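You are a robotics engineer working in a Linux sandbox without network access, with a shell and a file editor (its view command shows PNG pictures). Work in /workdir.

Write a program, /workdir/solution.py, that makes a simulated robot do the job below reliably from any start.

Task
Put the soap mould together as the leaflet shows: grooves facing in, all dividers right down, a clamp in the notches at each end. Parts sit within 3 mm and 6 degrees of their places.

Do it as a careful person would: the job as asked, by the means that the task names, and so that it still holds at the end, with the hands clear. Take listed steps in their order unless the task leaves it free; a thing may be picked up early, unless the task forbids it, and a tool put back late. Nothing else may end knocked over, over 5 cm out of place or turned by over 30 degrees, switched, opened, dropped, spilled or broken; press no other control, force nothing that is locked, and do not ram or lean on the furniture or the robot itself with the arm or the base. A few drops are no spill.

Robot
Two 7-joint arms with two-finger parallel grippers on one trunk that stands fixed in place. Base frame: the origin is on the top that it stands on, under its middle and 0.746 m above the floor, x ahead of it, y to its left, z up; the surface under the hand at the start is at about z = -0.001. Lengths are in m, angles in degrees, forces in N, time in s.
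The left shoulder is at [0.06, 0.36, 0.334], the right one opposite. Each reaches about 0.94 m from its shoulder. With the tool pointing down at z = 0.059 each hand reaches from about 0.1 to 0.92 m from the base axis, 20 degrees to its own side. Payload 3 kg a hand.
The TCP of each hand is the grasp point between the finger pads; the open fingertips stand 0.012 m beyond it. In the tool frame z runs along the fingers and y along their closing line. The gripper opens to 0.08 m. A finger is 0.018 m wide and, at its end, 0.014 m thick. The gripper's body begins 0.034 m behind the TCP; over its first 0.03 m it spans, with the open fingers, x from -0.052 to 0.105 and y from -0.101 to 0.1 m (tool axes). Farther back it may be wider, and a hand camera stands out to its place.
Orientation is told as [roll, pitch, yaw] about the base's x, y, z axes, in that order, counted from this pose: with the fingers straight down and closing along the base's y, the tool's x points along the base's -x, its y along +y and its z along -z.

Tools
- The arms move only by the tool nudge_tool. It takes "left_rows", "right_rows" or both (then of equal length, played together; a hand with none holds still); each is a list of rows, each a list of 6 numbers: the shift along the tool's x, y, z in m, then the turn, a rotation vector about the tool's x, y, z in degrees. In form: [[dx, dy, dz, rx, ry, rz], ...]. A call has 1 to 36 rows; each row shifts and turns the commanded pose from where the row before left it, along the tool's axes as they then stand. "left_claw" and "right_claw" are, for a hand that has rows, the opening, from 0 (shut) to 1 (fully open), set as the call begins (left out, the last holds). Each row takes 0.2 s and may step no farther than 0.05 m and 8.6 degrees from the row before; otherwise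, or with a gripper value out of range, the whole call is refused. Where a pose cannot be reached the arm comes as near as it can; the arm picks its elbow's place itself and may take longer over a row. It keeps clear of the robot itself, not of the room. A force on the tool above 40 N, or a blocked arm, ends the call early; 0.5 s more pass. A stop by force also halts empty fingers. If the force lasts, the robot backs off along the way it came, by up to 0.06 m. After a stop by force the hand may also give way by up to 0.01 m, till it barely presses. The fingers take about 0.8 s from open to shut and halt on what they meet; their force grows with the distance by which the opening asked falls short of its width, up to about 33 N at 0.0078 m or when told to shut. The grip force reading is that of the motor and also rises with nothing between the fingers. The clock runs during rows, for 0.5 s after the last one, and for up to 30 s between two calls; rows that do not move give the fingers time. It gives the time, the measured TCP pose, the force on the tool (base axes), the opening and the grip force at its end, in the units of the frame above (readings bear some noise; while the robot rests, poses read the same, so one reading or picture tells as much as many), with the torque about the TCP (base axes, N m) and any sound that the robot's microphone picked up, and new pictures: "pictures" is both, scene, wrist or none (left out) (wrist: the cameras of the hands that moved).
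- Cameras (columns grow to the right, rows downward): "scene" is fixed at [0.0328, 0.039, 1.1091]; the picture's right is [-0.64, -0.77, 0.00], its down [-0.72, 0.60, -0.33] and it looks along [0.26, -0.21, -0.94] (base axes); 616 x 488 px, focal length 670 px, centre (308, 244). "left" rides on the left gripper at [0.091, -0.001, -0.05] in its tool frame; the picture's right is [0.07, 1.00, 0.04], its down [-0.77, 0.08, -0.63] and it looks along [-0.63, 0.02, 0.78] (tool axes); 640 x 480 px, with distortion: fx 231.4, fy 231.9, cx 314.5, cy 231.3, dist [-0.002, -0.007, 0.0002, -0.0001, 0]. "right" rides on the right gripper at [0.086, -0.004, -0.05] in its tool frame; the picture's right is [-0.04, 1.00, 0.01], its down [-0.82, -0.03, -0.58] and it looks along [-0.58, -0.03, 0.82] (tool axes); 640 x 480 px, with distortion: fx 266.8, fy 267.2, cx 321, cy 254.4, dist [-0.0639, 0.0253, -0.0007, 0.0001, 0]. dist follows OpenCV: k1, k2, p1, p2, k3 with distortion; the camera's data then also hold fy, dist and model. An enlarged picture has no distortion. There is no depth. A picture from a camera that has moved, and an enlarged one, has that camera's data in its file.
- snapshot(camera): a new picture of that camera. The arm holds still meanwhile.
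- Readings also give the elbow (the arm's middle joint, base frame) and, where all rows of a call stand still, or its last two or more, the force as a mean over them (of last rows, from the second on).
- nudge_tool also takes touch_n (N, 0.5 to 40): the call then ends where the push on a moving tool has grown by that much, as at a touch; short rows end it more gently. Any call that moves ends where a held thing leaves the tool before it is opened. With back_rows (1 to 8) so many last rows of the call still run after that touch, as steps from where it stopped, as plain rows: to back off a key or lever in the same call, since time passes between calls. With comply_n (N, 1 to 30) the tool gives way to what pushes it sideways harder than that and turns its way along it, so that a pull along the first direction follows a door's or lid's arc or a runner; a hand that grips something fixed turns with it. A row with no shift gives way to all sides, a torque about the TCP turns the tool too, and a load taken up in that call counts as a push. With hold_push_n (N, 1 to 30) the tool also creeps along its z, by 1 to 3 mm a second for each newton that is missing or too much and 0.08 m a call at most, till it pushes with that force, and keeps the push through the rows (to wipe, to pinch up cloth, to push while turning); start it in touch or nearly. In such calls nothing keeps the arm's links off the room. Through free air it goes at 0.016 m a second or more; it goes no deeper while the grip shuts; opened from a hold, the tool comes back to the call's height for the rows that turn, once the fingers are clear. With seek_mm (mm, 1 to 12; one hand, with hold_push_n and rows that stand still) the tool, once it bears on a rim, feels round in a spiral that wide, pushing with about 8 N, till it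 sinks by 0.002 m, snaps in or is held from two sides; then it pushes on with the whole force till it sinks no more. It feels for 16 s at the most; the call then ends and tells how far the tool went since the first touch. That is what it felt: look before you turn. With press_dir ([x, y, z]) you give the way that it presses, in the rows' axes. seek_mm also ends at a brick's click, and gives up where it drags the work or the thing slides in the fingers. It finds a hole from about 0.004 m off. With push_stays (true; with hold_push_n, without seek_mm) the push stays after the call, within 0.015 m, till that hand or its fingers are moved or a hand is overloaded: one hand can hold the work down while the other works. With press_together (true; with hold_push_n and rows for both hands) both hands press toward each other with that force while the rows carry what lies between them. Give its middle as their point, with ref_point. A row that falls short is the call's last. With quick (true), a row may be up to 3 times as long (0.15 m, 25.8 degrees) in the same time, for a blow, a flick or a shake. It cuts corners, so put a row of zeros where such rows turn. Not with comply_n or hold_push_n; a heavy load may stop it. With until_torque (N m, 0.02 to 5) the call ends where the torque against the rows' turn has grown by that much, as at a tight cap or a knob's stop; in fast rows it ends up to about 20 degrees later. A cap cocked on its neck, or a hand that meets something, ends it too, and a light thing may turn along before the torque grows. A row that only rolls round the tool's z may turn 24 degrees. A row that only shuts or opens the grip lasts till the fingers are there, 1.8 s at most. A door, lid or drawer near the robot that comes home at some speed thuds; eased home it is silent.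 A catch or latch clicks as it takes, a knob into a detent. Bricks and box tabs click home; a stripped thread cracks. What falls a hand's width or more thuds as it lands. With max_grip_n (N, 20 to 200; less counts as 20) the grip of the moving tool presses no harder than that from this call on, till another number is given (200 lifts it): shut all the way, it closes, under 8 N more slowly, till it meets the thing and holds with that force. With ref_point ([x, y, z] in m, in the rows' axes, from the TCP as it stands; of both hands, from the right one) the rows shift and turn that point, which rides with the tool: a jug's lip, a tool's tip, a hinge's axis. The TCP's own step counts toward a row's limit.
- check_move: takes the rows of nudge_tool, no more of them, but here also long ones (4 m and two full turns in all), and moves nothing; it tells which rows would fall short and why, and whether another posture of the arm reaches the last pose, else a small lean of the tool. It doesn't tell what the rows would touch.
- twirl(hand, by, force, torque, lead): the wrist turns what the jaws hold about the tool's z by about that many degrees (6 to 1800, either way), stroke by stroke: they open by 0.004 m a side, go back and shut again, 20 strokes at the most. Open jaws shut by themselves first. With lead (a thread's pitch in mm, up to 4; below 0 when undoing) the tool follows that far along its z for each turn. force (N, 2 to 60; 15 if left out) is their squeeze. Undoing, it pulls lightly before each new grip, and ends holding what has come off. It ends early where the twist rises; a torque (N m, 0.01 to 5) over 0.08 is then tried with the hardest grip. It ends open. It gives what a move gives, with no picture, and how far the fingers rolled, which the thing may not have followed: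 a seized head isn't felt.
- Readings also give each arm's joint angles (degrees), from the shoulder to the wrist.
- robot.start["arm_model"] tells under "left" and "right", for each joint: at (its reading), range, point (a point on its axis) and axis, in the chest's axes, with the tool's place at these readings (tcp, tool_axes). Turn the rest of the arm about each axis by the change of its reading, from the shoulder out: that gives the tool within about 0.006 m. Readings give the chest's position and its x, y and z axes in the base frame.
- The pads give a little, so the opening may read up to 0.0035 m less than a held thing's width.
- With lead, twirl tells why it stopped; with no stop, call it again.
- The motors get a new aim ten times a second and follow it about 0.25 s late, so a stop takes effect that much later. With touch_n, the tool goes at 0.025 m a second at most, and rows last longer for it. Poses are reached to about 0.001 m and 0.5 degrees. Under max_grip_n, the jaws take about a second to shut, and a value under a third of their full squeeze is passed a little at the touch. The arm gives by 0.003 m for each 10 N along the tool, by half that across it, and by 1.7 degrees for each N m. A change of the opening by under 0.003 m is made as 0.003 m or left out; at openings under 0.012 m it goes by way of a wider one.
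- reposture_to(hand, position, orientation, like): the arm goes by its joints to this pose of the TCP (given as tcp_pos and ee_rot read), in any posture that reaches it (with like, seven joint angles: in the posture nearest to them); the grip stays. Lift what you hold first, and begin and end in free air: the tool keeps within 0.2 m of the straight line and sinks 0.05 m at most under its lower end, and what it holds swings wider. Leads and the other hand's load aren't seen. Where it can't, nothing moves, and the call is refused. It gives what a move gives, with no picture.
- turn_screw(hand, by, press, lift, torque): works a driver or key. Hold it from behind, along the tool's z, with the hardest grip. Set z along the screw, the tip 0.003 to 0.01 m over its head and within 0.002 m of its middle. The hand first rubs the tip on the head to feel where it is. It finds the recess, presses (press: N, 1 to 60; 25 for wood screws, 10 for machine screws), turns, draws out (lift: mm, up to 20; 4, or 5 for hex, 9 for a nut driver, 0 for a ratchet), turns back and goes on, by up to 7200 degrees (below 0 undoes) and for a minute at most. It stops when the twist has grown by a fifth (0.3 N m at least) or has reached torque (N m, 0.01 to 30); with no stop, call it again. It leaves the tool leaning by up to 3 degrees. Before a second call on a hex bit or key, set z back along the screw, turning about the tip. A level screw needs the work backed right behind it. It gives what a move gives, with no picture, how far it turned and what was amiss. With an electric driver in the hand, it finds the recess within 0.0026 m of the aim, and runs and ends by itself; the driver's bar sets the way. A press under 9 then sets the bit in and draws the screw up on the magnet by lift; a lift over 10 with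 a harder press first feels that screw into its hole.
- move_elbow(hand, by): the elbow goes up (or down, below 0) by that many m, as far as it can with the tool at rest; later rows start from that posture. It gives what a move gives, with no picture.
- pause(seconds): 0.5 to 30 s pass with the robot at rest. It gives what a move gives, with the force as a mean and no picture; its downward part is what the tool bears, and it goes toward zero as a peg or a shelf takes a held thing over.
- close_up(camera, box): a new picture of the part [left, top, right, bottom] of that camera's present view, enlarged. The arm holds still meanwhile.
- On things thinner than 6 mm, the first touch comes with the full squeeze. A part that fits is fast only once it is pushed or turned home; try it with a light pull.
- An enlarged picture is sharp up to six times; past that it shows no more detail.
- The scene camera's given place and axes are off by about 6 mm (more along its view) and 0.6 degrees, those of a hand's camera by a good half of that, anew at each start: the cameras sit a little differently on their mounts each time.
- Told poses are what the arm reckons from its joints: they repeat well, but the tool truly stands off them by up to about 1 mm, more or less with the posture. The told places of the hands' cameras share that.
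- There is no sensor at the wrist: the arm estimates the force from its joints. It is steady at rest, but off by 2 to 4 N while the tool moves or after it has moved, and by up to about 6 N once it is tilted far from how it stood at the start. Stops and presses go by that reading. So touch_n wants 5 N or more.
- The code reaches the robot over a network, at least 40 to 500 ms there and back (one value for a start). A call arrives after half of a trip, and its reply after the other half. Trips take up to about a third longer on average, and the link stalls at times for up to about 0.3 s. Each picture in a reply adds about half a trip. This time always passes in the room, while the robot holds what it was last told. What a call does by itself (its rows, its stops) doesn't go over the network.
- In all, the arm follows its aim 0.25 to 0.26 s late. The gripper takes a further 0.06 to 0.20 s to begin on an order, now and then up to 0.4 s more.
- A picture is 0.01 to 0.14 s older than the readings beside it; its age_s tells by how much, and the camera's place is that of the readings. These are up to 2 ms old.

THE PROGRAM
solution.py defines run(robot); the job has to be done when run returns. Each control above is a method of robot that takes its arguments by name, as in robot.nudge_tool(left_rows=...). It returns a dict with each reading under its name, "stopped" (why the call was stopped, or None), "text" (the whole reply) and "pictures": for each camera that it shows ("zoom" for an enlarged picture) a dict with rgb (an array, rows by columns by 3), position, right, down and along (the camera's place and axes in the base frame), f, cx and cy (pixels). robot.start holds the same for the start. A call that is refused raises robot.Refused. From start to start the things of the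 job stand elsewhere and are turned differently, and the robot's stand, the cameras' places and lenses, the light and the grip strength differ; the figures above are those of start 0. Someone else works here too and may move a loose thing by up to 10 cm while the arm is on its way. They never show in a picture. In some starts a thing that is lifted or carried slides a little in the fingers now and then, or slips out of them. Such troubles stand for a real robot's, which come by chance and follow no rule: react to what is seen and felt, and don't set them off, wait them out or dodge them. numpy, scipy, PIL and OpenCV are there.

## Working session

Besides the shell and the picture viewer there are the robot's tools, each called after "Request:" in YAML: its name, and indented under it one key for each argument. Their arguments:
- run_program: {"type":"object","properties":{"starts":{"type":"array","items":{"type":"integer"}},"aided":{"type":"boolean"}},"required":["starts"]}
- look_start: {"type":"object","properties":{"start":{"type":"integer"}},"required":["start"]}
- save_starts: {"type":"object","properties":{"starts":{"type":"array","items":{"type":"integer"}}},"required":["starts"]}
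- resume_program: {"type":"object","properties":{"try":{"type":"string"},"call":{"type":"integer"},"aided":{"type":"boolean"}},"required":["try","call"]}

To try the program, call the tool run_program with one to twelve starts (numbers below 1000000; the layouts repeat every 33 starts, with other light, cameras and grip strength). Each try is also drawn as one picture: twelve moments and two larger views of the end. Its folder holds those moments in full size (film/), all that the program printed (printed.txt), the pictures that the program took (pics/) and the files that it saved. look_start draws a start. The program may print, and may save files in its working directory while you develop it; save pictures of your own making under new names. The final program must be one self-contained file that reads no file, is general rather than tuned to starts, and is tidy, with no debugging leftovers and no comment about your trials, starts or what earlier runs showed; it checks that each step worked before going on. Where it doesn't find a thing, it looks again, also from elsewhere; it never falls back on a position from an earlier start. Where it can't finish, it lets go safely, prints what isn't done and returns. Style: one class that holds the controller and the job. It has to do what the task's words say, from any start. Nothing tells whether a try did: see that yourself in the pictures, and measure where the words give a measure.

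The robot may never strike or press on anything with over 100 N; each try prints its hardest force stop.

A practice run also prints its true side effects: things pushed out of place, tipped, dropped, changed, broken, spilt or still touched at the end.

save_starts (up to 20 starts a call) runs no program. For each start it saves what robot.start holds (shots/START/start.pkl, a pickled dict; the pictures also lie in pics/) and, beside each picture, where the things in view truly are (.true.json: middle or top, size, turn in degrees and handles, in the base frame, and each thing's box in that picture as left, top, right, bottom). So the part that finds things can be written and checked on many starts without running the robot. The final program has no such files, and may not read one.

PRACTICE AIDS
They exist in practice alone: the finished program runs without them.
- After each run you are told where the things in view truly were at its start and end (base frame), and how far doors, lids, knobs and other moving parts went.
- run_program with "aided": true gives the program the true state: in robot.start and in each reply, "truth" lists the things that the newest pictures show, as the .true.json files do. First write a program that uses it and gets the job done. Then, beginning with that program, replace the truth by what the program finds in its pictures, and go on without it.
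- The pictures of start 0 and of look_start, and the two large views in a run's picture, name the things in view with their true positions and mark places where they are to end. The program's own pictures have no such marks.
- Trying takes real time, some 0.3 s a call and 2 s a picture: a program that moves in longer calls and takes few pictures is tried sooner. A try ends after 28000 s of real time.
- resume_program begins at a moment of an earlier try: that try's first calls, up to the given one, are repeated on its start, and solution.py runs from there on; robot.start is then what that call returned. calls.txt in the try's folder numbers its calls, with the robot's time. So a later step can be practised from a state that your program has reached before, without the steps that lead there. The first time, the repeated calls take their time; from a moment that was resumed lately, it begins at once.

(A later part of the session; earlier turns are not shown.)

```bash
cd /workdir && cat src/h_job.py && cat src/b_motion.py
```

```text
    # ---------------------------------------------------------------- the job

    def forget(self, part):
        self.leads.append(where(part)[:3, 3])
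        self.lost_course = where(part)[:3, 0]
        self.things.remove(part)

    def relocate(self, pictures, before):
        """Seeks the mould by its base and by a long wall; unless it is found, it keeps the poses it had before."""
        mould, lines, was, places = self.mould(), self.lines(pictures, 0.002), before[0], [self.base.local]
        for thing in [self.base] + self.seated("long wall")[:1]:
            guesses = self.guesses(thing.kind, lines, pictures, True) @ inv(thing.way if thing.seat else np.eye(4))
            for place in guesses[abs(guesses[:, 2, 3] - was[2, 3]) < 0.013][:5]:
                yaw = (heading(place) - heading(was) + 90) % 180 - 90
                places.append(pose(*place[:2, 3], was[2, 3], yaw=yaw) @ frame(np.zeros(3), was[:3, :3]))
        self.base.slack = slack((6, 3, 1.5), (0.4, 0.4, 1))
        place_all(mould, before)
        self.choose(pictures, mould, places)
        self.fit(pictures, mould)
        if sum(thing.evidence for thing in mould) < 10:
            for thing, local in zip(mould, before):
                thing.local, thing.quality, thing.seen = local, 0, 1

    def update(self, pictures):
        """Checks the known things against new pictures, and searches these for the missing ones."""
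        parts = [thing for thing in self.things if thing.kind in COUNT and thing not in self.held.values()]
        before = [thing.local for thing in self.mould()]
        for thing in parts + [self.base]:
            thing.slack = slack((1, 1, 1.5), (1.5, 0.7, 0.5))
        self.fit(pictures, [self.base] + parts)
        dbg('update', dsave(self, 'update', pictures), len(pictures), ' '.join(f'{t.kind[:6]}:{t.quality * 100:.0f}/{t.seen:.0f}' for t in [self.base] + parts if t.seen))  #DBG
        if self.base.seen > 60 and not self.mould_fits(0.55):
            self.relocate(pictures, before)
        for part in [part for part in parts if not part.seat or self.mould_fits()]:
            if part.seen > 30 and part.quality < 0.42:
                self.forget(part)
        for upright in (True, False):
            if any(self.missing().values()):
                self.find(pictures, self.missing(), upright)
        for thing in self.things:
            if thing.kind in COUNT and thing not in self.held.values():
                self.note_seat(thing)

    def review(self, points):
        """Looks at a place from several sides."""
        free = [hand for hand in HANDS if not self.held[hand]]
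        hand = min(free, key=lambda hand: abs(norm((points.mean(0) - SHOULDER[hand])[:2]) - 0.4))
        pictures = []
        for azimuth, elevation in ((90, 50), (140, 55), (180, 50), (220, 60), (270, 60), (0, 80)):
            if self.take_vantage(hand, points, azimuth * SIDE[hand], elevation, 0.26):
                pictures += self.shoot(hand, [self.box_around(hand, points, 0.02)])
        if pictures:
            self.update(pictures)

    def recover(self):
        """After a mishap: gets the hands clear, and looks how things stand now."""
        for hand in HANDS:
            self.rise(hand, 0.18)
            if not self.held[hand]:
                self.glide(hand, rest=1, opening=FULL_OPENING)
        if self.leads and not any(self.held.values()):
            self.review(self.leads[-1] * (1, 1, 0) + grid((-0.13, 0.13), (-0.13, 0.13), [0.03]))
        self.leads = []
        self.review(self.corners(self.base))
        if not self.mould_fits():
            self.review(self.base.local[:3, 3] + grid((-0.2, 0.2), (-0.2, 0.2), [0]))
        if not self.mould_fits():
            self.search()
        if not self.mould_fits():
            raise RuntimeError("the mould is not to be found")

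    def search(self):
        """Looks over the whole table again."""
        pictures = []
        for hand in HANDS:
            if not self.held[hand]:
                pictures += self.sweep(hand, self.random.uniform(-0.04, 0.06))
        self.update(pictures)

    def proud(self, kind, presses):
        """The parts of a kind that stand high in their seats and have had fewer than so many presses."""
        return [part for part in self.seated(kind) if part.high.mean() >= HIGH and part.presses < presses]

    def undone(self, presses=MOST_PRESSES):
        """The kinds of part, in the leaflet's order, that aren't all right down in their seats."""
        return [kind for kind in COUNT if len(self.seated(kind)) < COUNT[kind] or self.proud(kind, presses)]

    def advance(self, kind):
        """Does the next thing needed for a step of the leaflet."""
        holder = next((hand for hand in HANDS if self.held[hand]), None)
        seats = self.free_seats(kind)
        proud = self.proud(kind, MOST_PRESSES)
        loose = [thing for thing in self.things if thing.kind == kind and not thing.seat]
        if holder and self.held[holder].kind != kind:
            self.put_back(holder)
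        elif holder:
            self.deliver(holder, seats)
        elif proud:
            proud[0].presses += 1
            self.press(proud[0])
            self.review(self.corners(self.base))
        elif loose:
            self.fetch([part for part in loose if self.on_base(part) and part.failures < 4] or loose, seats)
        else:
            self.search()
            if self.missing()[kind] == len(seats):
                raise RuntimeError(f"no {kind} is to be found")

    def deliver(self, hand, seats):
        """Puts the held part in; where that is hard or keeps failing, passes it on, or sets it down to grip it anew."""
        part = self.held[hand]
        part.attempts += 1
        plan = part.attempts <= 3 and self.plan_seat(hand, part, inv(part.local), seats)
        if part.attempts <= 5 and self.hand_over(hand, seats, plan.cost if plan else np.inf):
            return
        if not plan:
            self.put_back(hand)
            raise RuntimeError(f"the {part.kind} can't be brought to its place as it was held")
        self.insert(hand, plan)

    def on_base(self, part):
        spots = carry(where(part), grid(np.linspace(-1, 1, 9), [0], (-1, 1)) * self.shapes[part.kind].half)
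        return (abs(carry(inv(where(self.base)), spots)) < self.shapes["base"].half)[:, :2].all(1).any()

    def put_back(self, hand):
        """Sets the held part down where it was taken from."""
        part = self.held[hand]
        spot = part.home[:3, 3] * (1, 1, 0) + (0, 0, self.table + self.shapes[part.kind].half[2])
        for place in [part.home] + [pose(*spot, yaw=heading(part.home) + yaw) for yaw in (0, 180)]:
            tool = place @ inv(part.local)
            reach = tool[2, 2] < -0.5 and self.reach(hand, tool, 0.1)
            if reach and self.try_travel(hand, reach.high):
                break
        self.glide(hand, pose(z=self.table - self.corners(part)[:, 2].min()) @ self.told(hand), step=0.004, touch_n=7)
        self.leads.append(where(part)[:3, 3])
        self.let_go(hand)

    def assemble(self):
        """Works through the leaflet until a last look shows it all done."""
        while self.undone():
            while self.undone():
                self.steps += 1
                if self.steps > MOST_STEPS:
                    return
                self.advance(self.undone()[0])
            self.review(self.corners(self.base))

    def work(self):
        for _ in range(MOST_MISHAPS):
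            try:
                if self.seats:
                    self.recover()
                else:
                    self.survey()
                    self.lay_out_seats()
                self.assemble()
                break
            except (RuntimeError, np.linalg.LinAlgError, self.robot.Refused) as mishap:
                print("Mishap:", mishap)
                dbg('   ', dtime())  #DBG
                for each in self.at_work:
                    each.failures += 1
        for hand in HANDS:
            try:
                if self.held[hand]:
                    self.put_back(hand)
                self.rise(hand, 0.18)
                self.retire(hand)
            except (RuntimeError, self.robot.Refused) as mishap:
                print("Mishap:", mishap)
        for t in self.things: dbg(t.kind, t.seat and dfmt(inv(t.way) @ t.local), end='; ')  #DBG
        left = self.undone(np.inf)
        print("Not done: " + ", ".join(left) if left else "The mould is put together.")


def run(robot):
    MouldAssembler(robot).work()
    # ---------------------------------------------------------------- moving

    def told(self, hand):
        return pose(*self.reading[hand + "_tcp_pos"], *self.reading[hand + "_ee_rot"]) @ TOOL_DOWN

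    def joints(self, hand):
        return np.array(self.reading[hand + "_joint angles"], float)

    def opening(self, hand):
        return self.reading[hand + "_gripper_width"]

    def force(self, hand):
        return np.array(self.reading[hand + "_ft_force"], float)

    def note_tool(self, hand, told):
        """Starts a new estimate of the tool's pose; over a short way the arm's error stays what it was."""
        last = self.tool[hand]
        distance, angle = gap(last.told, told)
        error = inv(last.told) @ last.local if distance < 0.04 and angle < 8 else np.eye(4)
        self.tool[hand] = link(told @ error, told=told, slack=last.slack)
        if self.held[hand]:
            self.held[hand].parent = self.tool[hand]

    def glide(self, hand, *targets, step=0.025, rest=0, opening=None, **options):
        """Moves the tool along straight lines through poses; tells whether it got there unstopped."""
        rows, here = [], self.told(hand)
        for target in targets:
            distance, angle = gap(here, target)
            count = int(max(1, np.ceil(distance / step), np.ceil(angle / min(7, 500 * step))))
            whole = untwist(inv(here) @ target)
            for i in range(count):
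                row = untwist(inv(twist(whole * i / count)) @ twist(whole * (i + 1) / count))
                rows.append(np.r_[row[:3], np.degrees(row[3:])].tolist())
            here = target
        rows += [[0.0] * 6] * rest
        if opening is not None:
            options[hand + "_claw"] = float(np.clip(opening / FULL_OPENING, 0, 1))
        for first in range(0, len(rows), 36):
            self.reading = self.robot.nudge_tool(**{hand + "_rows": rows[first:first + 36]}, **options)
            if self.reading["stopped"]:
                break
        self.note_tool(hand, self.told(hand))
        self.check_load(hand)
        distance, angle = gap(self.told(hand), here)
        DS.miss = inv(here) @ self.told(hand)  #DBG
        return not self.reading["stopped"] and distance < 0.005 and angle < 3

    def balls(self, hand, joints):
        """Centres and radii of the balls of an arm, its hand and its load."""
        tools, centres, radii = arm_shape(hand, joints)
        extra, load = hand_shape(self.opening(hand)), self.held[hand]
        if load:
            half = self.shapes[load.kind].half - 0.006
            points = grid(np.linspace(-half[0], half[0], int(half[0] / 0.01) + 2), [0], [-half[2], 0, half[2]])
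            extra = np.r_[extra, np.c_[carry(load.local, points), np.full(len(points), 0.012)]]
        return np.concatenate([centres, carry(tools, extra[:, :3])], 1), np.r_[radii, extra[:, 3]]

    def room_around(self, points, without=()):
        """Distance of points from the table, its far end, the camera pole and all known things."""
        room = np.minimum(points[..., 2] - self.table, TABLE_END - carry(inv(self.bench), points)[..., 0])
        for middle, half in CAMERA_POLE:
            room = np.minimum(room, box_distance(points, frame(middle), half))
        for thing in self.things:
            if thing not in without and thing not in self.held.values():
                half, place = self.shapes[thing.kind].half, where(thing)
                room = np.minimum(room, box_distance(points, place, half))
        return room

    def clearance(self, hand, joints, other=None):
        """For each posture, how far the arm stays from the room, and from itself and the other arm.

        The other arm is taken where it is, or in each of the given postures.
        """
        centres, radii = self.balls(hand, joints)
        room = (self.room_around(centres[:, 5:]) - radii[5:]).min(1)
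        own = np.minimum(*[(norm(centres[:, far:, None] - centres[:, None, :near], axis=-1)
                            - radii[far:, None] - radii[:near]).min((1, 2)) for far, near in ((10, 6), (16, 7))])
        theirs, sizes = self.balls(OTHER[hand], self.joints(OTHER[hand]) if other is None else other)
        for each in theirs:
            apart = norm(centres[:, 5:, None] - each, axis=-1) - radii[5:, None] - sizes
            own = np.minimum(own, apart.min((1, 2)))
        return np.c_[room, own]

    def postures(self, hand, tool, near=None, other=PARKED, room=(0.01, 0.02)):
        """Some postures with enough clearance for a tool pose, the easiest first; or the nearest to a given one."""
        if near is None:
            joints = solve_arm(hand, tool)
            cost = (abs(joints[:, 2]) + 0.3 * abs(joints[:, 4]) + 0.1 * abs(joints[:, 0])
                    - 6 * np.minimum(joint_room(joints), 14))
            joints = joints[np.argsort(cost)[[i * (i + 1) for i in range(10) if i * (i + 1) < len(cost)]]]
        else:
            joints = adjust_arm(hand, near, tool)
        return joints[(self.clearance(hand, joints, other) >= room).all(1)] if len(joints) else joints

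    def posture(self, *args, **options):
        return next(iter(self.postures(*args, **options)), None)

    def overhang(self, hand, joints):
        """How far postures take a held part beyond the middle of the table, where it would be safe to fall."""
        if not self.held[hand]:
            return 0
        places = arm_shape(hand, joints)[0][:, :3, 3]
        return box_distance(places, self.bench @ pose(-0.22), (0.2, 0.42, 0.42)).max(initial=0)

    @staticmethod
    def legs(hand, start, goal, is_free):
        """The straight way between two postures in legs that the arm accepts, or None if it isn't free."""
        way = np.linspace(start, goal, int(abs(goal - start)[:4].sum() / 3 + abs(goal - start)[4:].sum() / 8) + 3)
        if not is_free(way):
            return None
        track = arm_shape(hand, way)[0][:, :3, 3]
        stray = norm(track - np.linspace(track[0], track[-1], len(track)), axis=1).max()
        sink = min(track[0, 2], track[-1, 2]) - track[:, 2].min()
        count = int(np.ceil(np.sqrt(max(stray / 0.12, sink / 0.025, 0.5))))
        return list(np.linspace(start, goal, count + 1)[1:])

    def route(self, hand, goal, detour):
        """Postures that lead to a goal clear of everything, by way of raised ones where needed."""
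        start = self.joints(hand)
        at_ends = self.clearance(hand, [start, goal]) - 0.003
        stops, ways = [start, goal], {0: []}

        def needed(way):
            from_ends = abs(way[:, None] - [start, goal]).max(2, keepdims=True)
            return np.minimum((0.025, 0.045), (at_ends + from_ends * (0.001, 0.0002)).min(1))

        def is_free(way):
            return (self.overhang(hand, way) < self.overhang(hand, [start, goal]) + 0.026 + 0.002 * len(stops)
                    and (self.clearance(hand, way) >= needed(way)).all())

        def join(a, b):
            legs = b not in ways and 1 not in ways and self.legs(hand, stops[a], stops[b], is_free)
            if legs:
                ways[b] = ways[a] + legs
                for c in range(len(stops)):
                    join(b, c)

        if not detour:
            join(0, 1)
        for attempt in itertools.takewhile(lambda _: 1 not in ways and len(stops) < 40, range(150)):
            spread = min(1, attempt / 30 + 0.3 * detour)
            share = (0.5, 0, 1, self.random.random())[attempt % 4]
            between = start + share * (goal - start) + self.random.normal(size=7) * 8 * spread
            shift = [0, 0, 0.08] + self.random.normal(size=3) * 0.08 * spread
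            shift[2] = abs(shift[2])
            tool = frame(shift) @ arm_shape(hand, between)[0][0]
            for stop in self.postures(hand, tool, between, None, needed(between[None])):
                stops.append(stop)
                for a in list(ways):
                    join(a, len(stops) - 1)
        return ways.get(1)

    def follow(self, hand, way, halvings=3):
        """Takes the arm through postures and tells whether it arrived.

        A leg that is refused is halved, and at last taken by rows.
        """
        for joints in way:
            (tool,), (centres,), _ = arm_shape(hand, joints)
            angles = Rotation.from_matrix((tool @ TOOL_DOWN)[:3, :3]).as_euler("xyz", degrees=True)
            try:
                self.reading = self.robot.reposture_to(hand=hand, position=tool[:3, 3].tolist(),
                                                       orientation=angles.tolist(), like=joints.tolist())
                self.note_tool(hand, self.told(hand))
                self.check_load(hand)
            except self.robot.Refused:
                if halvings:
                    self.follow(hand, [(self.joints(hand) + joints) / 2, joints], halvings - 1)
                else:
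                    self.glide(hand, tool)
            if self.reading["stopped"]:
                raise RuntimeError(f"the {hand} arm has met something")
            distance, angle = gap(self.told(hand), tool)
            if distance > 0.01 or angle > 5 or abs(arm_shape(hand, self.joints(hand))[1] - centres).max() > 0.08:
                return False
        return True

    def resting(self, hand):
        """A posture out of the other arm's way; a held part stays over the table."""
        for yaw in (0, 45, -45, 90, -90) if self.held[hand] else ():
            tool = self.bench @ pose(-0.16, 0.38 * SIDE[hand], self.table + 0.24, yaw=yaw) @ TOOL_DOWN
            joints = self.posture(hand, tool, room=(0.03, 0.05))
            if joints is not None:
                return joints
        return PARKED

    def try_travel(self, hand, goal, may_shoo=True):
        """Takes the arm to a posture through free air; the other arm gives way if it must and may."""
        if abs(self.joints(hand) - goal).max() < 2:
            return True
        if self.clearance(hand, goal)[0, 1] > (0.05 if may_shoo else 0):
            for detour in (False, True):
                way = self.route(hand, goal, detour)
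                if way and self.follow(hand, way):
                    return True
        if not may_shoo:
            return False
        if not self.retire(OTHER[hand], False) and self.retire(hand, False):
            self.retire(OTHER[hand], False)
        return self.try_travel(hand, goal, False)

    def retire(self, hand, may_shoo=True):
        return self.try_travel(hand, self.resting(hand), may_shoo)

    def travel(self, hand, goal, may_shoo=True):
        if not self.try_travel(hand, goal, may_shoo) and not (
                self.retire(hand, may_shoo) and self.try_travel(hand, goal, may_shoo)):
            raise RuntimeError(f"the {hand} arm finds no way")

    def rise(self, hand, height):
        """Takes the tool straight up, to a height over the table if it is lower."""
        lack = self.table + height - self.told(hand)[2, 3]
        if lack > 0.002:
            self.glide(hand, pose(z=lack) @ self.told(hand), step=0.01)

    def check_load(self, hand):
        part = self.held[hand]
        if part and (self.opening(hand) < 0.4 * part.width or "left the tool" in (self.reading["stopped"] or "")):
            self.held[hand] = None
            self.forget(part)
            raise RuntimeError(f"the {part.kind} has slipped out of the fingers")
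```

```bash
cd /workdir && grep -n -A400 "TOPPLED" runs/051_start168/dbg.txt | grep -E "FETCH|grasp|grip|width|missed|!!|TOPP|recover|found" | cut -c1-200 | head -70
```

```text
41:Mishap: TOPPLED long wall
45-found long wall 0.74 0.74 832.5 err[-0.1 0.3 -0.7 | 112.3 0.2 0.3]
47-FETCH long wall left 4.0 clock 173.1 real 189 cpu 35 call 111
48-grasp 5 left long wall 0.74 78.0 [0.2 -0.1 0.0 | -0.1 -0.1 -0.1]
49-  grip [0.0 0.0 17.2 | 0.0 0.0 180.0] 0 short [-0.2 -0.0 0.3 | -0.2 -0.1 -0.1]
50-  width 0.0117 0.0116 23.4 [-0.3, 1.5, 1.0]
67-FETCH long wall left 38.1 clock 220.1 real 287 cpu 37 call 166
68-grasp 14 left long wall 0.72 137.0 [-0.1 0.1 0.2 | -0.5 -0.1 -0.1]
69-!! 169 nudge_tool stopped in row 5 (left hand): the force on the tool passed its limit at 41 N (the readings are from after the stop); the commanded pose is now the measured one | []
70-  grip [80.0 -0.8 0.3 | -109.3 20.9 -31.3] 0 short [0.8 0.6 -10.8 | -0.4 -0.1 -0.1]
71-  width 0.0526 0.0492 0.0 [-0.9, -0.2, 3.7]
72-Mishap: the fingers missed the long wall
76-found long divider 0.71 0.71 443.5 err[-0.3 -0.6 -0.2 | -0.2 10.2 179.4]
78-FETCH long wall left 45.8 clock 281.1 real 345 cpu 41 call 202
79-grasp 18 left long wall 0.72 129.5 [-0.2 0.3 -0.3 | 0.1 0.1 -0.0]
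80-  grip [80.0 -0.9 0.4 | 15.9 135.2 90.3] 0 short [-0.1 1.2 -10.0 | 0.1 0.0 0.1]
81-  width 0.0526 0.0492 0.1 [-1.7, -0.3, 2.4]
82-Mishap: the fingers missed the long wall
86-FETCH long wall left 58.7 clock 336.1 real 395 cpu 43 call 236
87-grasp 22 left long wall 0.74 111.0 [-0.2 0.1 0.1 | -0.5 0.1 0.2]
88-  grip [80.0 -0.9 0.4 | -111.2 13.1 -19.6] 0 short [0.5 -0.6 -10.7 | -0.3 -0.1 0.1]
89-  width 0.0538 0.0492 0.1 [-1.7, 0.5, 2.4]
90-Mishap: the fingers missed the long wall
94-FETCH long wall left 69.6 clock 391.9 real 445 cpu 46 call 270
95-grasp 26 left long wall 0.72 110.0 [-0.2 -0.5 0.2 | -0.4 -0.0 0.2]
96-  grip [80.0 -0.9 0.4 | -111.2 13.1 -19.6] 0 short [0.0 -0.4 -11.0 | 0.2 -0.0 0.1]
97-  width 0.0538 0.0492 0.1 [-2.3, 0.7, 0.6]
98-Mishap: the fingers missed the long wall
102-FETCH long wall left 83.2 clock 446.9 real 492 cpu 49 call 304
103-grasp 30 left long wall 0.72 131.0 [-0.0 0.4 -0.2 | 0.3 0.2 -0.0]
104-  grip [80.0 -1.5 0.6 | 8.3 142.5 95.4] 0 short [-0.1 0.4 -10.3 | 0.1 0.2 0.2]
105-  width 0.0538 0.0493 0.0 [-1.5, 1.9, 1.0]
106-Mishap: the fingers missed the long wall
110-FETCH long wall left 95.5 clock 501.2 real 539 cpu 51 call 339
111-grasp 34 left long wall 0.71 129.5 [-0.3 0.3 -0.2 | 0.2 0.0 -0.1]
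112-  grip [80.0 -0.9 0.4 | 15.9 135.2 90.3] 0 short [-0.3 0.5 -10.3 | -0.2 -0.1 -0.1]
113-  width 0.0538 0.0492 0.0 [-1.9, -0.1, -0.7]
114-Mishap: the fingers missed the long wall
118-FETCH long wall left 103.3 clock 554.9 real 586 cpu 54 call 372
119-grasp 38 left long wall 0.71 137.0 [-0.3 0.3 -0.1 | 0.0 0.0 -0.0]
120-  grip [80.0 -0.7 0.3 | -109.0 20.9 -31.3] 0 short [0.6 -0.5 -10.9 | -0.0 0.0 0.3]
121-  width 0.0538 0.0493 0.1 [-1.7, 0.1, 2.7]
122-Mishap: the fingers missed the long wall
126-FETCH long wall left 115.7 clock 614.2 real 635 cpu 57 call 406
127-grasp 42 left long wall 0.7 137.0 [-0.1 0.1 0.1 | -0.4 -0.0 -0.0]
128-  grip [80.0 -0.8 0.3 | -109.3 20.9 -31.3] 0 short [0.1 -0.8 -11.0 | -0.1 -0.1 0.4]
129-  width 0.0538 0.0492 0.1 [-0.2, 0.8, 2.9]
130-Mishap: the fingers missed the long wall
134-FETCH long wall left 124.7 clock 674.9 real 686 cpu 59 call 440
135-grasp 46 left long wall 0.71 137.0 [-0.1 0.3 0.1 | -0.2 0.0 0.0]
136-  grip [80.0 -0.7 0.3 | -109.0 20.9 -31.3] 0 short [0.0 -0.1 -10.9 | -0.1 0.0 0.3]
137-  width 0.0538 0.0492 0.1 [0.6, 0.2, 2.5]
138-Mishap: the fingers missed the long wall
142-FETCH long wall left 135.2 clock 732.2 real 737 cpu 62 call 474
143-grasp 50 left long wall 0.71 129.5 [0.0 0.4 -0.1 | 0.3 0.1 0.0]
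144-  grip [80.0 -0.9 0.4 | 15.9 135.3 90.3] 0 short [0.4 0.7 -10.1 | 0.1 0.3 -0.0]
145-  width 0.0538 0.0492 0.0 [-0.6, 1.5, 1.1]
146-Mishap: the fingers missed the long wall
150-FETCH long wall left 157.5 clock 789.7 real 786 cpu 65 call 508
151-grasp 54 left long wall 0.71 129.5 [-0.1 0.4 -0.1 | 0.4 0.1 0.0]
152-  grip [80.0 -0.9 0.4 | 16.0 135.1 90.5] 0 short [0.6 -0.5 -10.2 | -0.2 -0.2 -0.1]
153-  width 0.0538 0.0492 0.1 [-0.3, 2.0, 0.7]
154-Mishap: the fingers missed the long wall
158-FETCH long wall left 154.1 clock 844.8 real 833 cpu 68 call 543
159-grasp 58 left long wall 0.7 135.0 [-0.0 0.2 -0.0 | -0.1 -0.1 -0.0]
160-!! 547 nudge_tool stopped in row 5 (left hand): the force on the tool passed its limit at 40 N (the readings are from after the stop); the commanded pose is now the measured one | []
161-!! 548 nudge_tool stopped in row 3 (left hand): the force on the tool passed its limit at 48 N (the readings are from after the stop); the commanded pose is now the measured one | []
166-FETCH long wall left 152.5 clock 898.5 real 885 cpu 71 call 575
167-grasp 62 left long wall 0.74 135.0 [-0.1 0.2 0.2 | -0.3 -0.1 -0.1]
168-!! 578 nudge_tool stopped in row 5 (left hand): the force on the tool passed its limit at 42 N (the readings are from after the stop); the commanded pose is now the measured one | []
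```

```bash
cd /workdir && ls runs/051_start168 | head -30; ls runs/051_start168/film; sed -n 36,82p runs/051_start168/dbg.txt | cut -c1-260; cat dev/sheet.py; cat src/x_dbg.py
```

```text
calls.txt
d015_state173.pkl
d019_state209.pkl
d023_state243.pkl
d027_state277.pkl
d031_state311.pkl
d035_state345.pkl
d039_state378.pkl
d043_state413.pkl
d047_state446.pkl
d051_state481.pkl
d055_state514.pkl
d059_state548.pkl
d063_state582.pkl
d067_state617.pkl
d071_state650.pkl
d075_state685.pkl
d079_state718.pkl
d083_state753.pkl
d087_state788.pkl
d091_state821.pkl
d095_state854.pkl
dbg.txt
film
film.png
pics
printed.txt
solution.py
00_0s.png
01_38s.png
02_104s.png
03_161s.png
04_231s.png
05_318s.png
06_493s.png
07_681s.png
08_839s.png
09_985s.png
10_1219s.png
11_1372s.png
FETCH long wall left 0.5 clock 103.7 real 125 cpu 31 call 72
grasp 2 left long wall 0.78 79.0 [-0.1 0.2 0.0 | 0.0 0.1 0.0]
  grip [0.0 0.0 17.2 | 0.0 0.0 180.0] 0 short [0.5 0.4 0.0 | 0.2 -0.2 -0.3]
  width 0.0117 0.0116 23.0 [-0.6, 1.2, 1.6]
  pull 1.6 [ 0.4  1.  -1.3]
Mishap: TOPPLED long wall
    real 154 cpu 31 call 84
update 3 6 base:81/440 long w:72/700 long d:73/454
  choose long wall [280, 139, 82, 220]
found long wall 0.74 0.74 832.5 err[-0.1 0.3 -0.7 | 112.3 0.2 0.3]
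update 4 6 base:77/1298 long w:80/80 end wa:81/131 end wa:72/12 long d:69/56 long w:77/134
FETCH long wall left 4.0 clock 173.1 real 189 cpu 35 call 111
grasp 5 left long wall 0.74 78.0 [0.2 -0.1 0.0 | -0.1 -0.1 -0.1]
  grip [0.0 0.0 17.2 | 0.0 0.0 180.0] 0 short [-0.2 -0.0 0.3 | -0.2 -0.1 -0.1]
  width 0.0117 0.0116 23.4 [-0.3, 1.5, 1.0]
  pull 1.0 [-0.5  1.9 -2.9]
   m 6 75 72 inhand [0.2 0.1 0.4 | 0.2 -0.2 -0.1] miss [-0.8 0.2 0.5 | 0.1 0.3 0.1] F [[0.3, 1.1, -2.2]] 
   m 7 64 74 inhand [0.0 -0.1 0.0 | -0.2 0.0 0.1] miss [0.4 -1.1 -0.2 | 0.0 0.0 0.0] F [[0.4, 0.7, -3.2]] 
over 0 [[-0.0, 0.6, 0.1], [-0.0, 0.7, 0.0]] 
   m 8 76 74 inhand [-0.0 -0.0 0.0 | -0.1 0.1 0.0] miss [-0.7 0.5 -0.1 | 0.1 -0.4 0.1] F [[-1.7, 1.4, -0.5]] 
IN   0 0 [[-0.7, -0.4, -2.5], [-0.7, -0.7, -4.7]] 
   m 9 72 73 inhand [-0.3 -0.0 0.1 | -0.1 0.9 -0.0] miss [0.4 0.4 -2.8 | -0.2 -0.2 -0.0] F [[-4.6, 1.7, 4.7]] stopped in row 4 
DOWN 0.0 [[-0.8, -0.4, 5.2], [-0.8, -0.3, 0.3]]
   m 10 71 72 inhand [-0.3 0.0 0.0 | 0.1 0.8 0.0] miss [0.1 0.4 -2.7 | 0.0 -0.2 -0.0] F [[-2.8, 3.2, 4.1]] 
DOWN 0.0 [[-0.3, -0.4, 5.0], [-0.3, -0.3, 0.0]]
   m 11 72 72 inhand [-0.2 0.0 0.3 | 0.1 0.7 0.0] miss [0.6 0.3 -2.3 | -0.2 -0.4 -0.0] F [[-0.3, 1.1, -0.6]] stopped in row 3 
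DOWN 0.0 [[0.1, -0.3, 5.0], [-0.0, -0.3, -0.5]]
   m 12 73 71 inhand [-0.3 0.1 -0.0 | 0.2 0.8 -0.0] miss [1.1 0.5 -2.1 | 0.2 -0.4 0.1] F [[-2.6, 2.7, 3.1]] 
DOWN 0.0 [[0.1, -0.2, 5.0], [0.1, -0.3, -0.3]]
   m 13 62 72 inhand [-1.0 0.1 -2.0 | -0.1 -1.4 0.1] miss [-0.1 0.2 0.2 | -0.0 0.0 0.0] F [] 
SEAT True [[-0.4, -0.3, -0.1], [-0.4, -0.2, 0.8]]
FETCH long wall left 38.1 clock 220.1 real 287 cpu 37 call 166
grasp 14 left long wall 0.72 137.0 [-0.1 0.1 0.2 | -0.5 -0.1 -0.1]
!! 169 nudge_tool stopped in row 5 (left hand): the force on the tool passed its limit at 41 N (the readings are from after the stop); the commanded pose is now the measured one | []
  grip [80.0 -0.8 0.3 | -109.3 20.9 -31.3] 0 short [0.8 0.6 -10.8 | -0.4 -0.1 -0.1]
  width 0.0526 0.0492 0.0 [-0.9, -0.2, 3.7]
Mishap: the fingers missed the long wall
    real 303 cpu 38 call 173
update 16 6 base:78/345 long w:70/70 long d:17/444 long w:70/826
  choose long divider [137, 89]
found long divider 0.71 0.71 443.5 err[-0.3 -0.6 -0.2 | -0.2 10.2 179.4]
update 17 6 base:79/978 long w:80/660 end wa:80/175 end wa:87/34 cross :62/3 long w:80/90 long d:79/28
FETCH long wall left 45.8 clock 281.1 real 345 cpu 41 call 202
grasp 18 left long wall 0.72 129.5 [-0.2 0.3 -0.3 | 0.1 0.1 -0.0]
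  grip [80.0 -0.9 0.4 | 15.9 135.2 90.3] 0 short [-0.1 1.2 -10.0 | 0.1 0.0 0.1]
  width 0.0526 0.0492 0.1 [-1.7, -0.3, 2.4]
Mishap: the fingers missed the long wall
import sys
from PIL import Image, ImageDraw
run,names=sys.argv[1],sys.argv[2:]
W,H=420,315
sheet=Image.new('RGB',(W*3,H*((len(names)+2)//3)))
for i,n in enumerate(names):
    im=Image.open(f'/workdir/runs/{run}/pics/{int(n):03d}_zoom.png').convert('RGB');im.thumbnail((W,H))
    ImageDraw.Draw(im).text((3,3),str(n),fill=(255,255,0))
    sheet.paste(im,((i%3)*W,(i//3)*H))
sheet.save('/tmp/sheet.png')


import time, pickle, traceback
T0=time.time(); DS=Record(n=0,truth={},calls=0,save=True,miss=np.eye(4),span='')
MOST_MISHAPS=8
import builtins
DS.file=None;DS.recent=[]
def dbg(*a,**k): builtins.print(*a,**k,file=DS.file,flush=True)
print=dbg
def dcheck():
    T={}
    for L in DS.recent[-6:]:
        for t in L: T[t['name'],tuple(np.round(t['centre'],2))]=t
    b=[t for t in T.values() if t['name']=='soap mould base'][-1];m=DS.m
    R=where(m.base)[:3,:3];B=pose(*b['centre'],yaw=b['yaw']);B=min((B,B@pose(yaw=180)),key=lambda X:gap(X,where(m.base))[1])
    B[:3,:3]=R;out=[]
    for s in m.seats:
        W=B@s.ways[0];N={'clamp':'mould clamp'}.get(s.kind,s.kind);c=[t for t in T.values() if t['name']==N]
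        if not c: out.append((99,99));continue
        t=min(c,key=lambda t:norm(t['centre']-W[:3,3]));a=t['yaw']+90*(s.kind=='clamp')-np.degrees(np.arctan2(W[1,0],W[0,0]));P=360/len(s.ways)
        out.append((norm(t['centre']-W[:3,3])*1e3,max(t['tilt'],abs((a+P/2)%P-P/2))))
    out=np.array(out);return f"{'OK' if (out<[2.5,4]).all() else 'BAD '+str(out.round().tolist())} {out.max(0).round(1)}"
def dtime(): return f'real {time.time()-T0:.0f} cpu {time.process_time():.0f} call {DS.calls}'
def dfmt(T):
    v=untwist(T); return '['+' '.join(f'{x:.1f}' for x in v[:3]*1e3)+' | '+' '.join(f'{x:.1f}' for x in np.degrees(v[3:]))+']'
def dtruth(m,t):
    N={'base':'soap mould base','clamp':'mould clamp','leaflet':'mould leaflet'}.get(t.kind,t.kind)
    c=[x for x in DS.truth.values() if x['name']==N]
    if not c: return dfmt(where(t))
    x=min(c,key=lambda x:norm(x['centre']-where(t)[:3,3]))
    P=pose(*x['centre'],yaw=x['yaw']+90*(t.kind=='clamp'),roll=180*(x['tilt']>170))
    if t.kind=='leaflet': P=P@pose(0,-0.02,0.002,roll=-30)
    return 'err'+dfmt(inv(P)@where(t))
def dsave(m,tag,pictures):
    DS.n+=1
    if not DS.save: return DS.n
    P=[Record(**{k:(cv2.imencode('.jpg',v,[cv2.IMWRITE_JPEG_QUALITY,96,cv2.IMWRITE_JPEG_SAMPLING_FACTOR,0x111111])[1] if k=='rgb' else v) for k,v in vars(p).items() if k not in('tint','edginess','segments')}) for p in pictures]
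    st={k:v for k,v in vars(m).items() if k not in('robot','shapes','reading','lens')}
    st['reading']={k:v for k,v in m.reading.items() if k!='pictures'}
    st['truth']=DS.recent[-max(1,len(P)):]
    pickle.dump((st,P),open(f'd{DS.n:03d}_{tag}.pkl','wb'))
    return DS.n
class Spy:
    def __init__(s,r): s.r=r; s.start=r.start; s.Refused=r.Refused; s.note(r.start)
    def note(s,x):
        if x.get('truth') and x.get('pictures'): DS.recent.append([t for t in x['truth'] if 'centre' in t and 'yaw' in t])
        for t in x.get('truth') or []:
            if 'centre' in t and 'yaw' in t: DS.truth[t['name'],tuple(t['centre'])]=t
    def __getattr__(s,n):
        def f(**k):
            DS.calls+=1
            try: x=getattr(s.r,n)(**k)
            except s.r.Refused as e:
                print('!! REFUSED',n,e)
                if n=='reposture_to':
                    m=DS.m;h=k['hand'];row=untwist(inv(m.told(h))@pose(*k['position'],*k['orientation'])@TOOL_DOWN);row[3:]=np.degrees(row[3:])
                    print('   ',h,m.joints(h).round().tolist(),'->',np.round(k['like']).tolist(),'other',m.joints(OTHER[h]).round().tolist(),np.round(k['position'],3),(m.clearance(h,np.linspace(m.joints(h),k['like'],8))[:,1]*1e3).round())
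                raise
            s.note(x)
            tx=x['text']
            if n!='close_up' and (x['stopped'] and 'touch_n' not in k or any(w in tx for w in('out of reach','short','sound','thud','left the'))): print('!!',DS.calls,n,x['stopped'],'|',[l[:200] for l in tx.split('\n') if any(w in l for w in('reach','short','ound','thud','left the'))])
            return x
        return f
def run(robot):
    DS.file=open('dbg.txt','w')
    DS.m=MouldAssembler(Spy(robot))
    try: DS.m.work()
    except Exception: print('\n'.join(l for l in traceback.format_exc().split('\n') if 'File' in l or 'Error' in l))
    print('END',dtime(),dcheck() if DS.recent else '')
```

```bash
cd /workdir && sed -n 166,215p runs/051_start168/calls.txt | cut -c1-110; ls runs/051_start168/pics | sed -n 60,100p | tr '\n' ' '
```

```text
166 220.6 s close_up
167 224.3 s reposture_to
168 224.3 s close_up
169 226.3 s nudge_tool
170 227.7 s nudge_tool
171 230.7 s nudge_tool
172 231.4 s nudge_tool
173 232.8 s nudge_tool
174 235.3 s nudge_tool
175 236.5 s nudge_tool
176 237.3 s nudge_tool
177 241.0 s reposture_to
178 241.1 s close_up
179 242.2 s reposture_to
180 242.3 s close_up
181 243.5 s reposture_to
182 243.6 s close_up
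183 247.5 s reposture_to
184 247.6 s close_up
185 250.4 s reposture_to
186 250.5 s close_up
187 256.7 s reposture_to
188 256.8 s close_up
189 259.8 s reposture_to
190 259.9 s close_up
191 262.4 s reposture_to
192 262.4 s close_up
193 263.8 s reposture_to
194 263.9 s close_up
195 267.0 s reposture_to
196 267.1 s close_up
197 268.6 s reposture_to
198 268.7 s close_up
199 271.7 s reposture_to
200 273.6 s reposture_to
201 281.1 s reposture_to
202 281.1 s close_up
203 284.9 s reposture_to
204 286.7 s reposture_to
205 286.8 s close_up
206 289.4 s nudge_tool
207 292.6 s nudge_tool
208 293.3 s nudge_tool
209 294.5 s nudge_tool
210 296.9 s nudge_tool
211 297.9 s nudge_tool
212 298.6 s nudge_tool
213 299.9 s reposture_to
214 299.9 s close_up
215 301.9 s reposture_to
053_zoom.png 054_zoom.json 054_zoom.png 056_zoom.json 056_zoom.png 057_zoom.json 057_zoom.png 059_zoom.json 059_zoom.png 060_zoom.json 060_zoom.png 064_zoom.json 064_zoom.png 066_zoom.json 066_zoom.png 069_zoom.json 069_zoom.png 071_zoom.json 071_zoom.png 078_zoom.json 078_zoom.png 081_zoom.json 081_zoom.png 083_zoom.json 083_zoom.png 086_zoom.json 086_zoom.png 089_zoom.json 089_zoom.png 105_zoom.json 105_zoom.png 107_zoom.json 107_zoom.png 110_zoom.json 110_zoom.png 112_zoom.json 112_zoom.png 114_zoom.json 114_zoom.png 117_zoom.json 117_zoom.png 
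```

View /workdir/runs/051_start168/film.png

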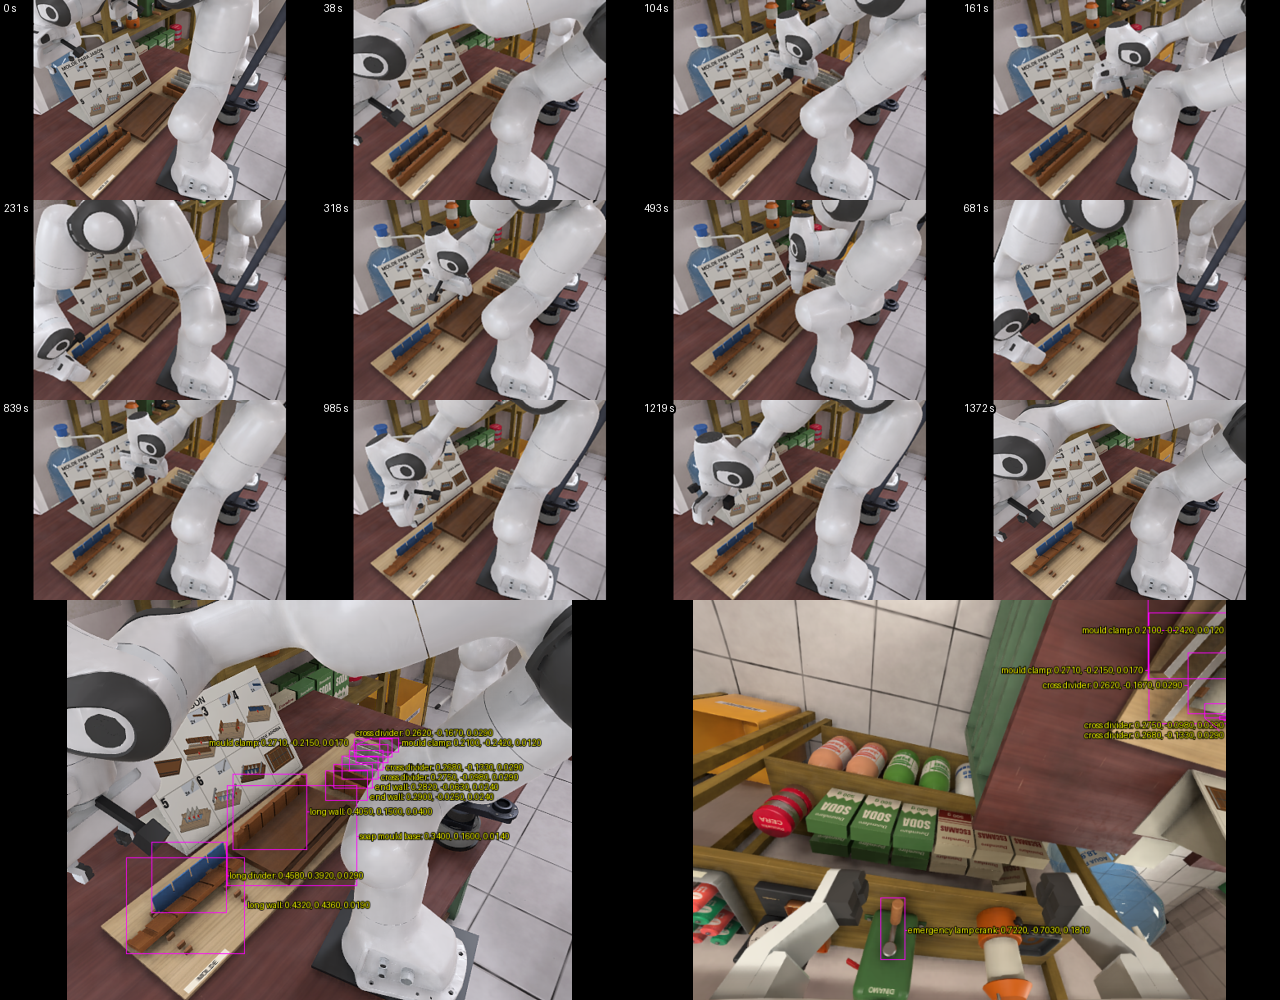

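```bash
cd /workdir && grep -n -A200 "TOPPLED end" runs/051_start178/dbg.txt | grep -E "FETCH|  grip|width|!!|TOPP|found" | cut -c1-130 | head -62; ls runs/051_start178 | grep state | tr '\n' ' '
```

```text
110:Mishap: TOPPLED end wall
114-found end wall 0.69 0.75 225.0 err[-0.2 -0.6 -0.1 | 0.3 0.1 0.5]
116-FETCH end wall left 21.9 clock 599.6 real 686 cpu 62 call 357
118-  grip [-35.0 0.0 12.4 | 0.0 0.0 0.0] 0 short [0.3 -0.4 -28.7 | -0.2 -0.1 0.0]
119-  width 0.012 0.0092 0.2 [-0.6, 0.7, -0.2]
124-FETCH end wall left 25.8 clock 693.2 real 768 cpu 71 call 403
126-  grip [0.0 0.0 14.3 | 0.0 -32.0 0.0] 0 short [-2.8 1.7 -32.4 | -0.5 -0.4 0.3]
127-  width 0.0122 0.0092 0.0 [-3.2, -0.6, 2.7]
133-FETCH end wall left 34.7 clock 782.2 real 849 cpu 82 call 442
135-  grip [-18.4 0.0 21.0 | 0.0 -20.0 0.0] 0 short [0.2 0.5 -23.1 | -0.1 0.1 0.1]
136-  width 0.0125 0.0092 0.1 [-1.7, -0.2, 0.3]
142-FETCH end wall right 39.5 clock 866.1 real 925 cpu 93 call 484
144-  grip [-35.0 0.0 21.3 | 0.0 -32.0 0.0] 0 short [0.7 0.5 -26.2 | -0.2 0.1 -0.2]
145-  width 0.0123 0.0092 0.0 [0.3, 3.8, 0.5]
151-FETCH end wall left 45.5 clock 958.7 real 1007 cpu 105 call 529
153-  grip [0.0 0.0 14.0 | -31.3 -0.0 177.3] 0 short [1.6 -1.1 -30.5 | 0.2 0.0 0.3]
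154-  width 0.0128 0.0092 0.6 [-2.9, 0.3, 0.3]
159-FETCH end wall left 47.8 clock 1048.1 real 1086 cpu 113 call 574
161-  grip [-18.4 0.0 14.0 | 0.0 -20.0 0.0] 0 short [-0.8 0.9 -30.3 | -0.3 0.1 0.5]
162-  width 0.0126 0.0092 0.1 [-2.9, 1.4, 3.0]
167-FETCH end wall left 52.7 clock 1141.3 real 1171 cpu 121 call 620
169-  grip [18.4 0.0 20.4 | 0.0 -10.0 0.0] 0 short [-0.2 0.8 -21.9 | -0.3 0.0 -0.1]
170-  width 0.0131 0.0092 0.5 [-1.9, 0.0, -0.1]
175-FETCH end wall left 57.5 clock 1227.0 real 1246 cpu 129 call 667
177-  grip [-35.0 0.0 14.0 | 0.0 -20.0 0.0] 0 short [-0.5 1.7 -30.0 | -0.4 0.3 0.2]
178-  width 0.0122 0.0092 0.1 [-0.3, 0.2, 3.8]
183-FETCH end wall left 60.9 clock 1325.3 real 1335 cpu 139 call 714
185-  grip [18.4 0.0 21.0 | -31.3 -0.0 177.3] 0 short [0.9 -0.6 -22.8 | -0.1 -0.1 0.2]
186-  width 0.0126 0.0092 0.0 [-2.6, 0.3, 0.5]
191-FETCH end wall left 57.4 clock 1418.2 real 1413 cpu 146 call 754
193-  grip [0.0 0.0 14.0 | 0.0 -20.0 0.0] 0 short [-1.0 1.1 -29.5 | -0.1 0.0 0.1]
194-  width 0.0128 0.0092 0.0 [-1.8, 0.3, 4.1]
200-FETCH end wall left 64.8 clock 1521.6 real 1504 cpu 155 call 803
202-  grip [-18.4 0.0 21.0 | 0.0 -20.0 0.0] 0 short [-0.3 1.0 -22.8 | 0.0 0.1 0.1]
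203-  width 0.0128 0.0092 0.1 [-2.4, 0.9, 1.5]
209-FETCH end wall left 70.8 clock 1617.0 real 1591 cpu 165 call 845
211-  grip [-35.0 0.0 14.0 | -31.3 -0.0 177.3] 0 short [-0.2 -1.1 -28.5 | 0.1 -0.4 0.0]
212-  width 0.0125 0.0092 0.1 [-0.6, -0.9, -0.5]
215-!! 856 reposture_to None | ['heard: thud']
218-found cross divider 0.37 0.37 180.5 err[142.9 -55.4 -1.7 | 3.4 -3.1 -89.9]
221-found cross divider 0.35 0.31 25.0 err[25.0 22.4 24.5 | 1.6 -178.3 -12.8]
223-found cross divider 0.34 0.46 14.0 err[25.3 31.4 23.7 | 3.0 -177.4 21.1]
225-found cross divider 0.55 0.83 96.5 err[-0.1 0.6 -0.6 | -0.0 -128.0 126.5]
226-FETCH end wall left 64.0 clock 1725.1 real 1694 cpu 176 call 890
228-  grip [0.0 0.0 21.0 | -31.3 -0.0 177.3] 0 short [0.3 -0.4 -0.1 | 0.3 0.1 -0.1]
229-  width 0.0086 0.0092 39.4 [-2.1, -0.1, -0.8]
231-!! REFUSED reposture_to it found no way there; nothing moved
233-!! REFUSED reposture_to it found no way there; nothing moved
244-FETCH long divider right 0.5 clock 1781.1 real 1792 cpu 179 call 932
246-  grip [0.0 0.0 17.0 | 0.0 0.0 180.0] 0 short [0.3 0.0 -0.5 | 0.3 -0.0 0.1]
247-  width 0.0027 0.0028 39.2 [-0.4, 1.4, -1.4]
249-Mishap: TOPPLED long divider
253-found long divider 0.85 0.85 433.0 err[-0.3 -0.2 -0.9 | 89.8 0.2 0.5]
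255-FETCH long divider right 14.4 clock 1884.0 real 1891 cpu 186 call 981
257-  grip [-46.5 10.6 -0.0 | -90.0 -0.0 -0.0] 0 short [0.1 0.7 2.6 | -0.0 0.2 -0.0]
258-  width 0.047 0.048 38.6 [-1.6, 1.9, 0.0]
262-  grip [62.7 0.0 18.0 | 15.7 0.0 179.3] 0 short [0.5 -0.2 -0.1 | 0.1 0.0 -0.1]
263-  width 0.0026 0.0028 38.8 [-2.3, -1.6, 0.0]
273-FETCH cross divider left 7.7 clock 1973.8 real 2043 cpu 198 call 1036
275-  grip [38.7 0.0 18.9 | 49.6 0.0 173.0] 0 short [-0.1 -0.1 0.6 | 0.1 -0.0 0.0]
276-  width 0.0027 0.0028 38.8 [0.0, 0.9, -0.2]
291-FETCH cross divider left 8.5 clock 2040.5 real 2164 cpu 203 call 1090
d012_state177.pkl d033_state363.pkl d037_state409.pkl d041_state449.pkl d045_state490.pkl d049_state536.pkl d053_state581.pkl d057_state626.pkl d061_state673.pkl d065_state720.pkl d069_state761.pkl d073_state809.pkl d077_state852.pkl 
```

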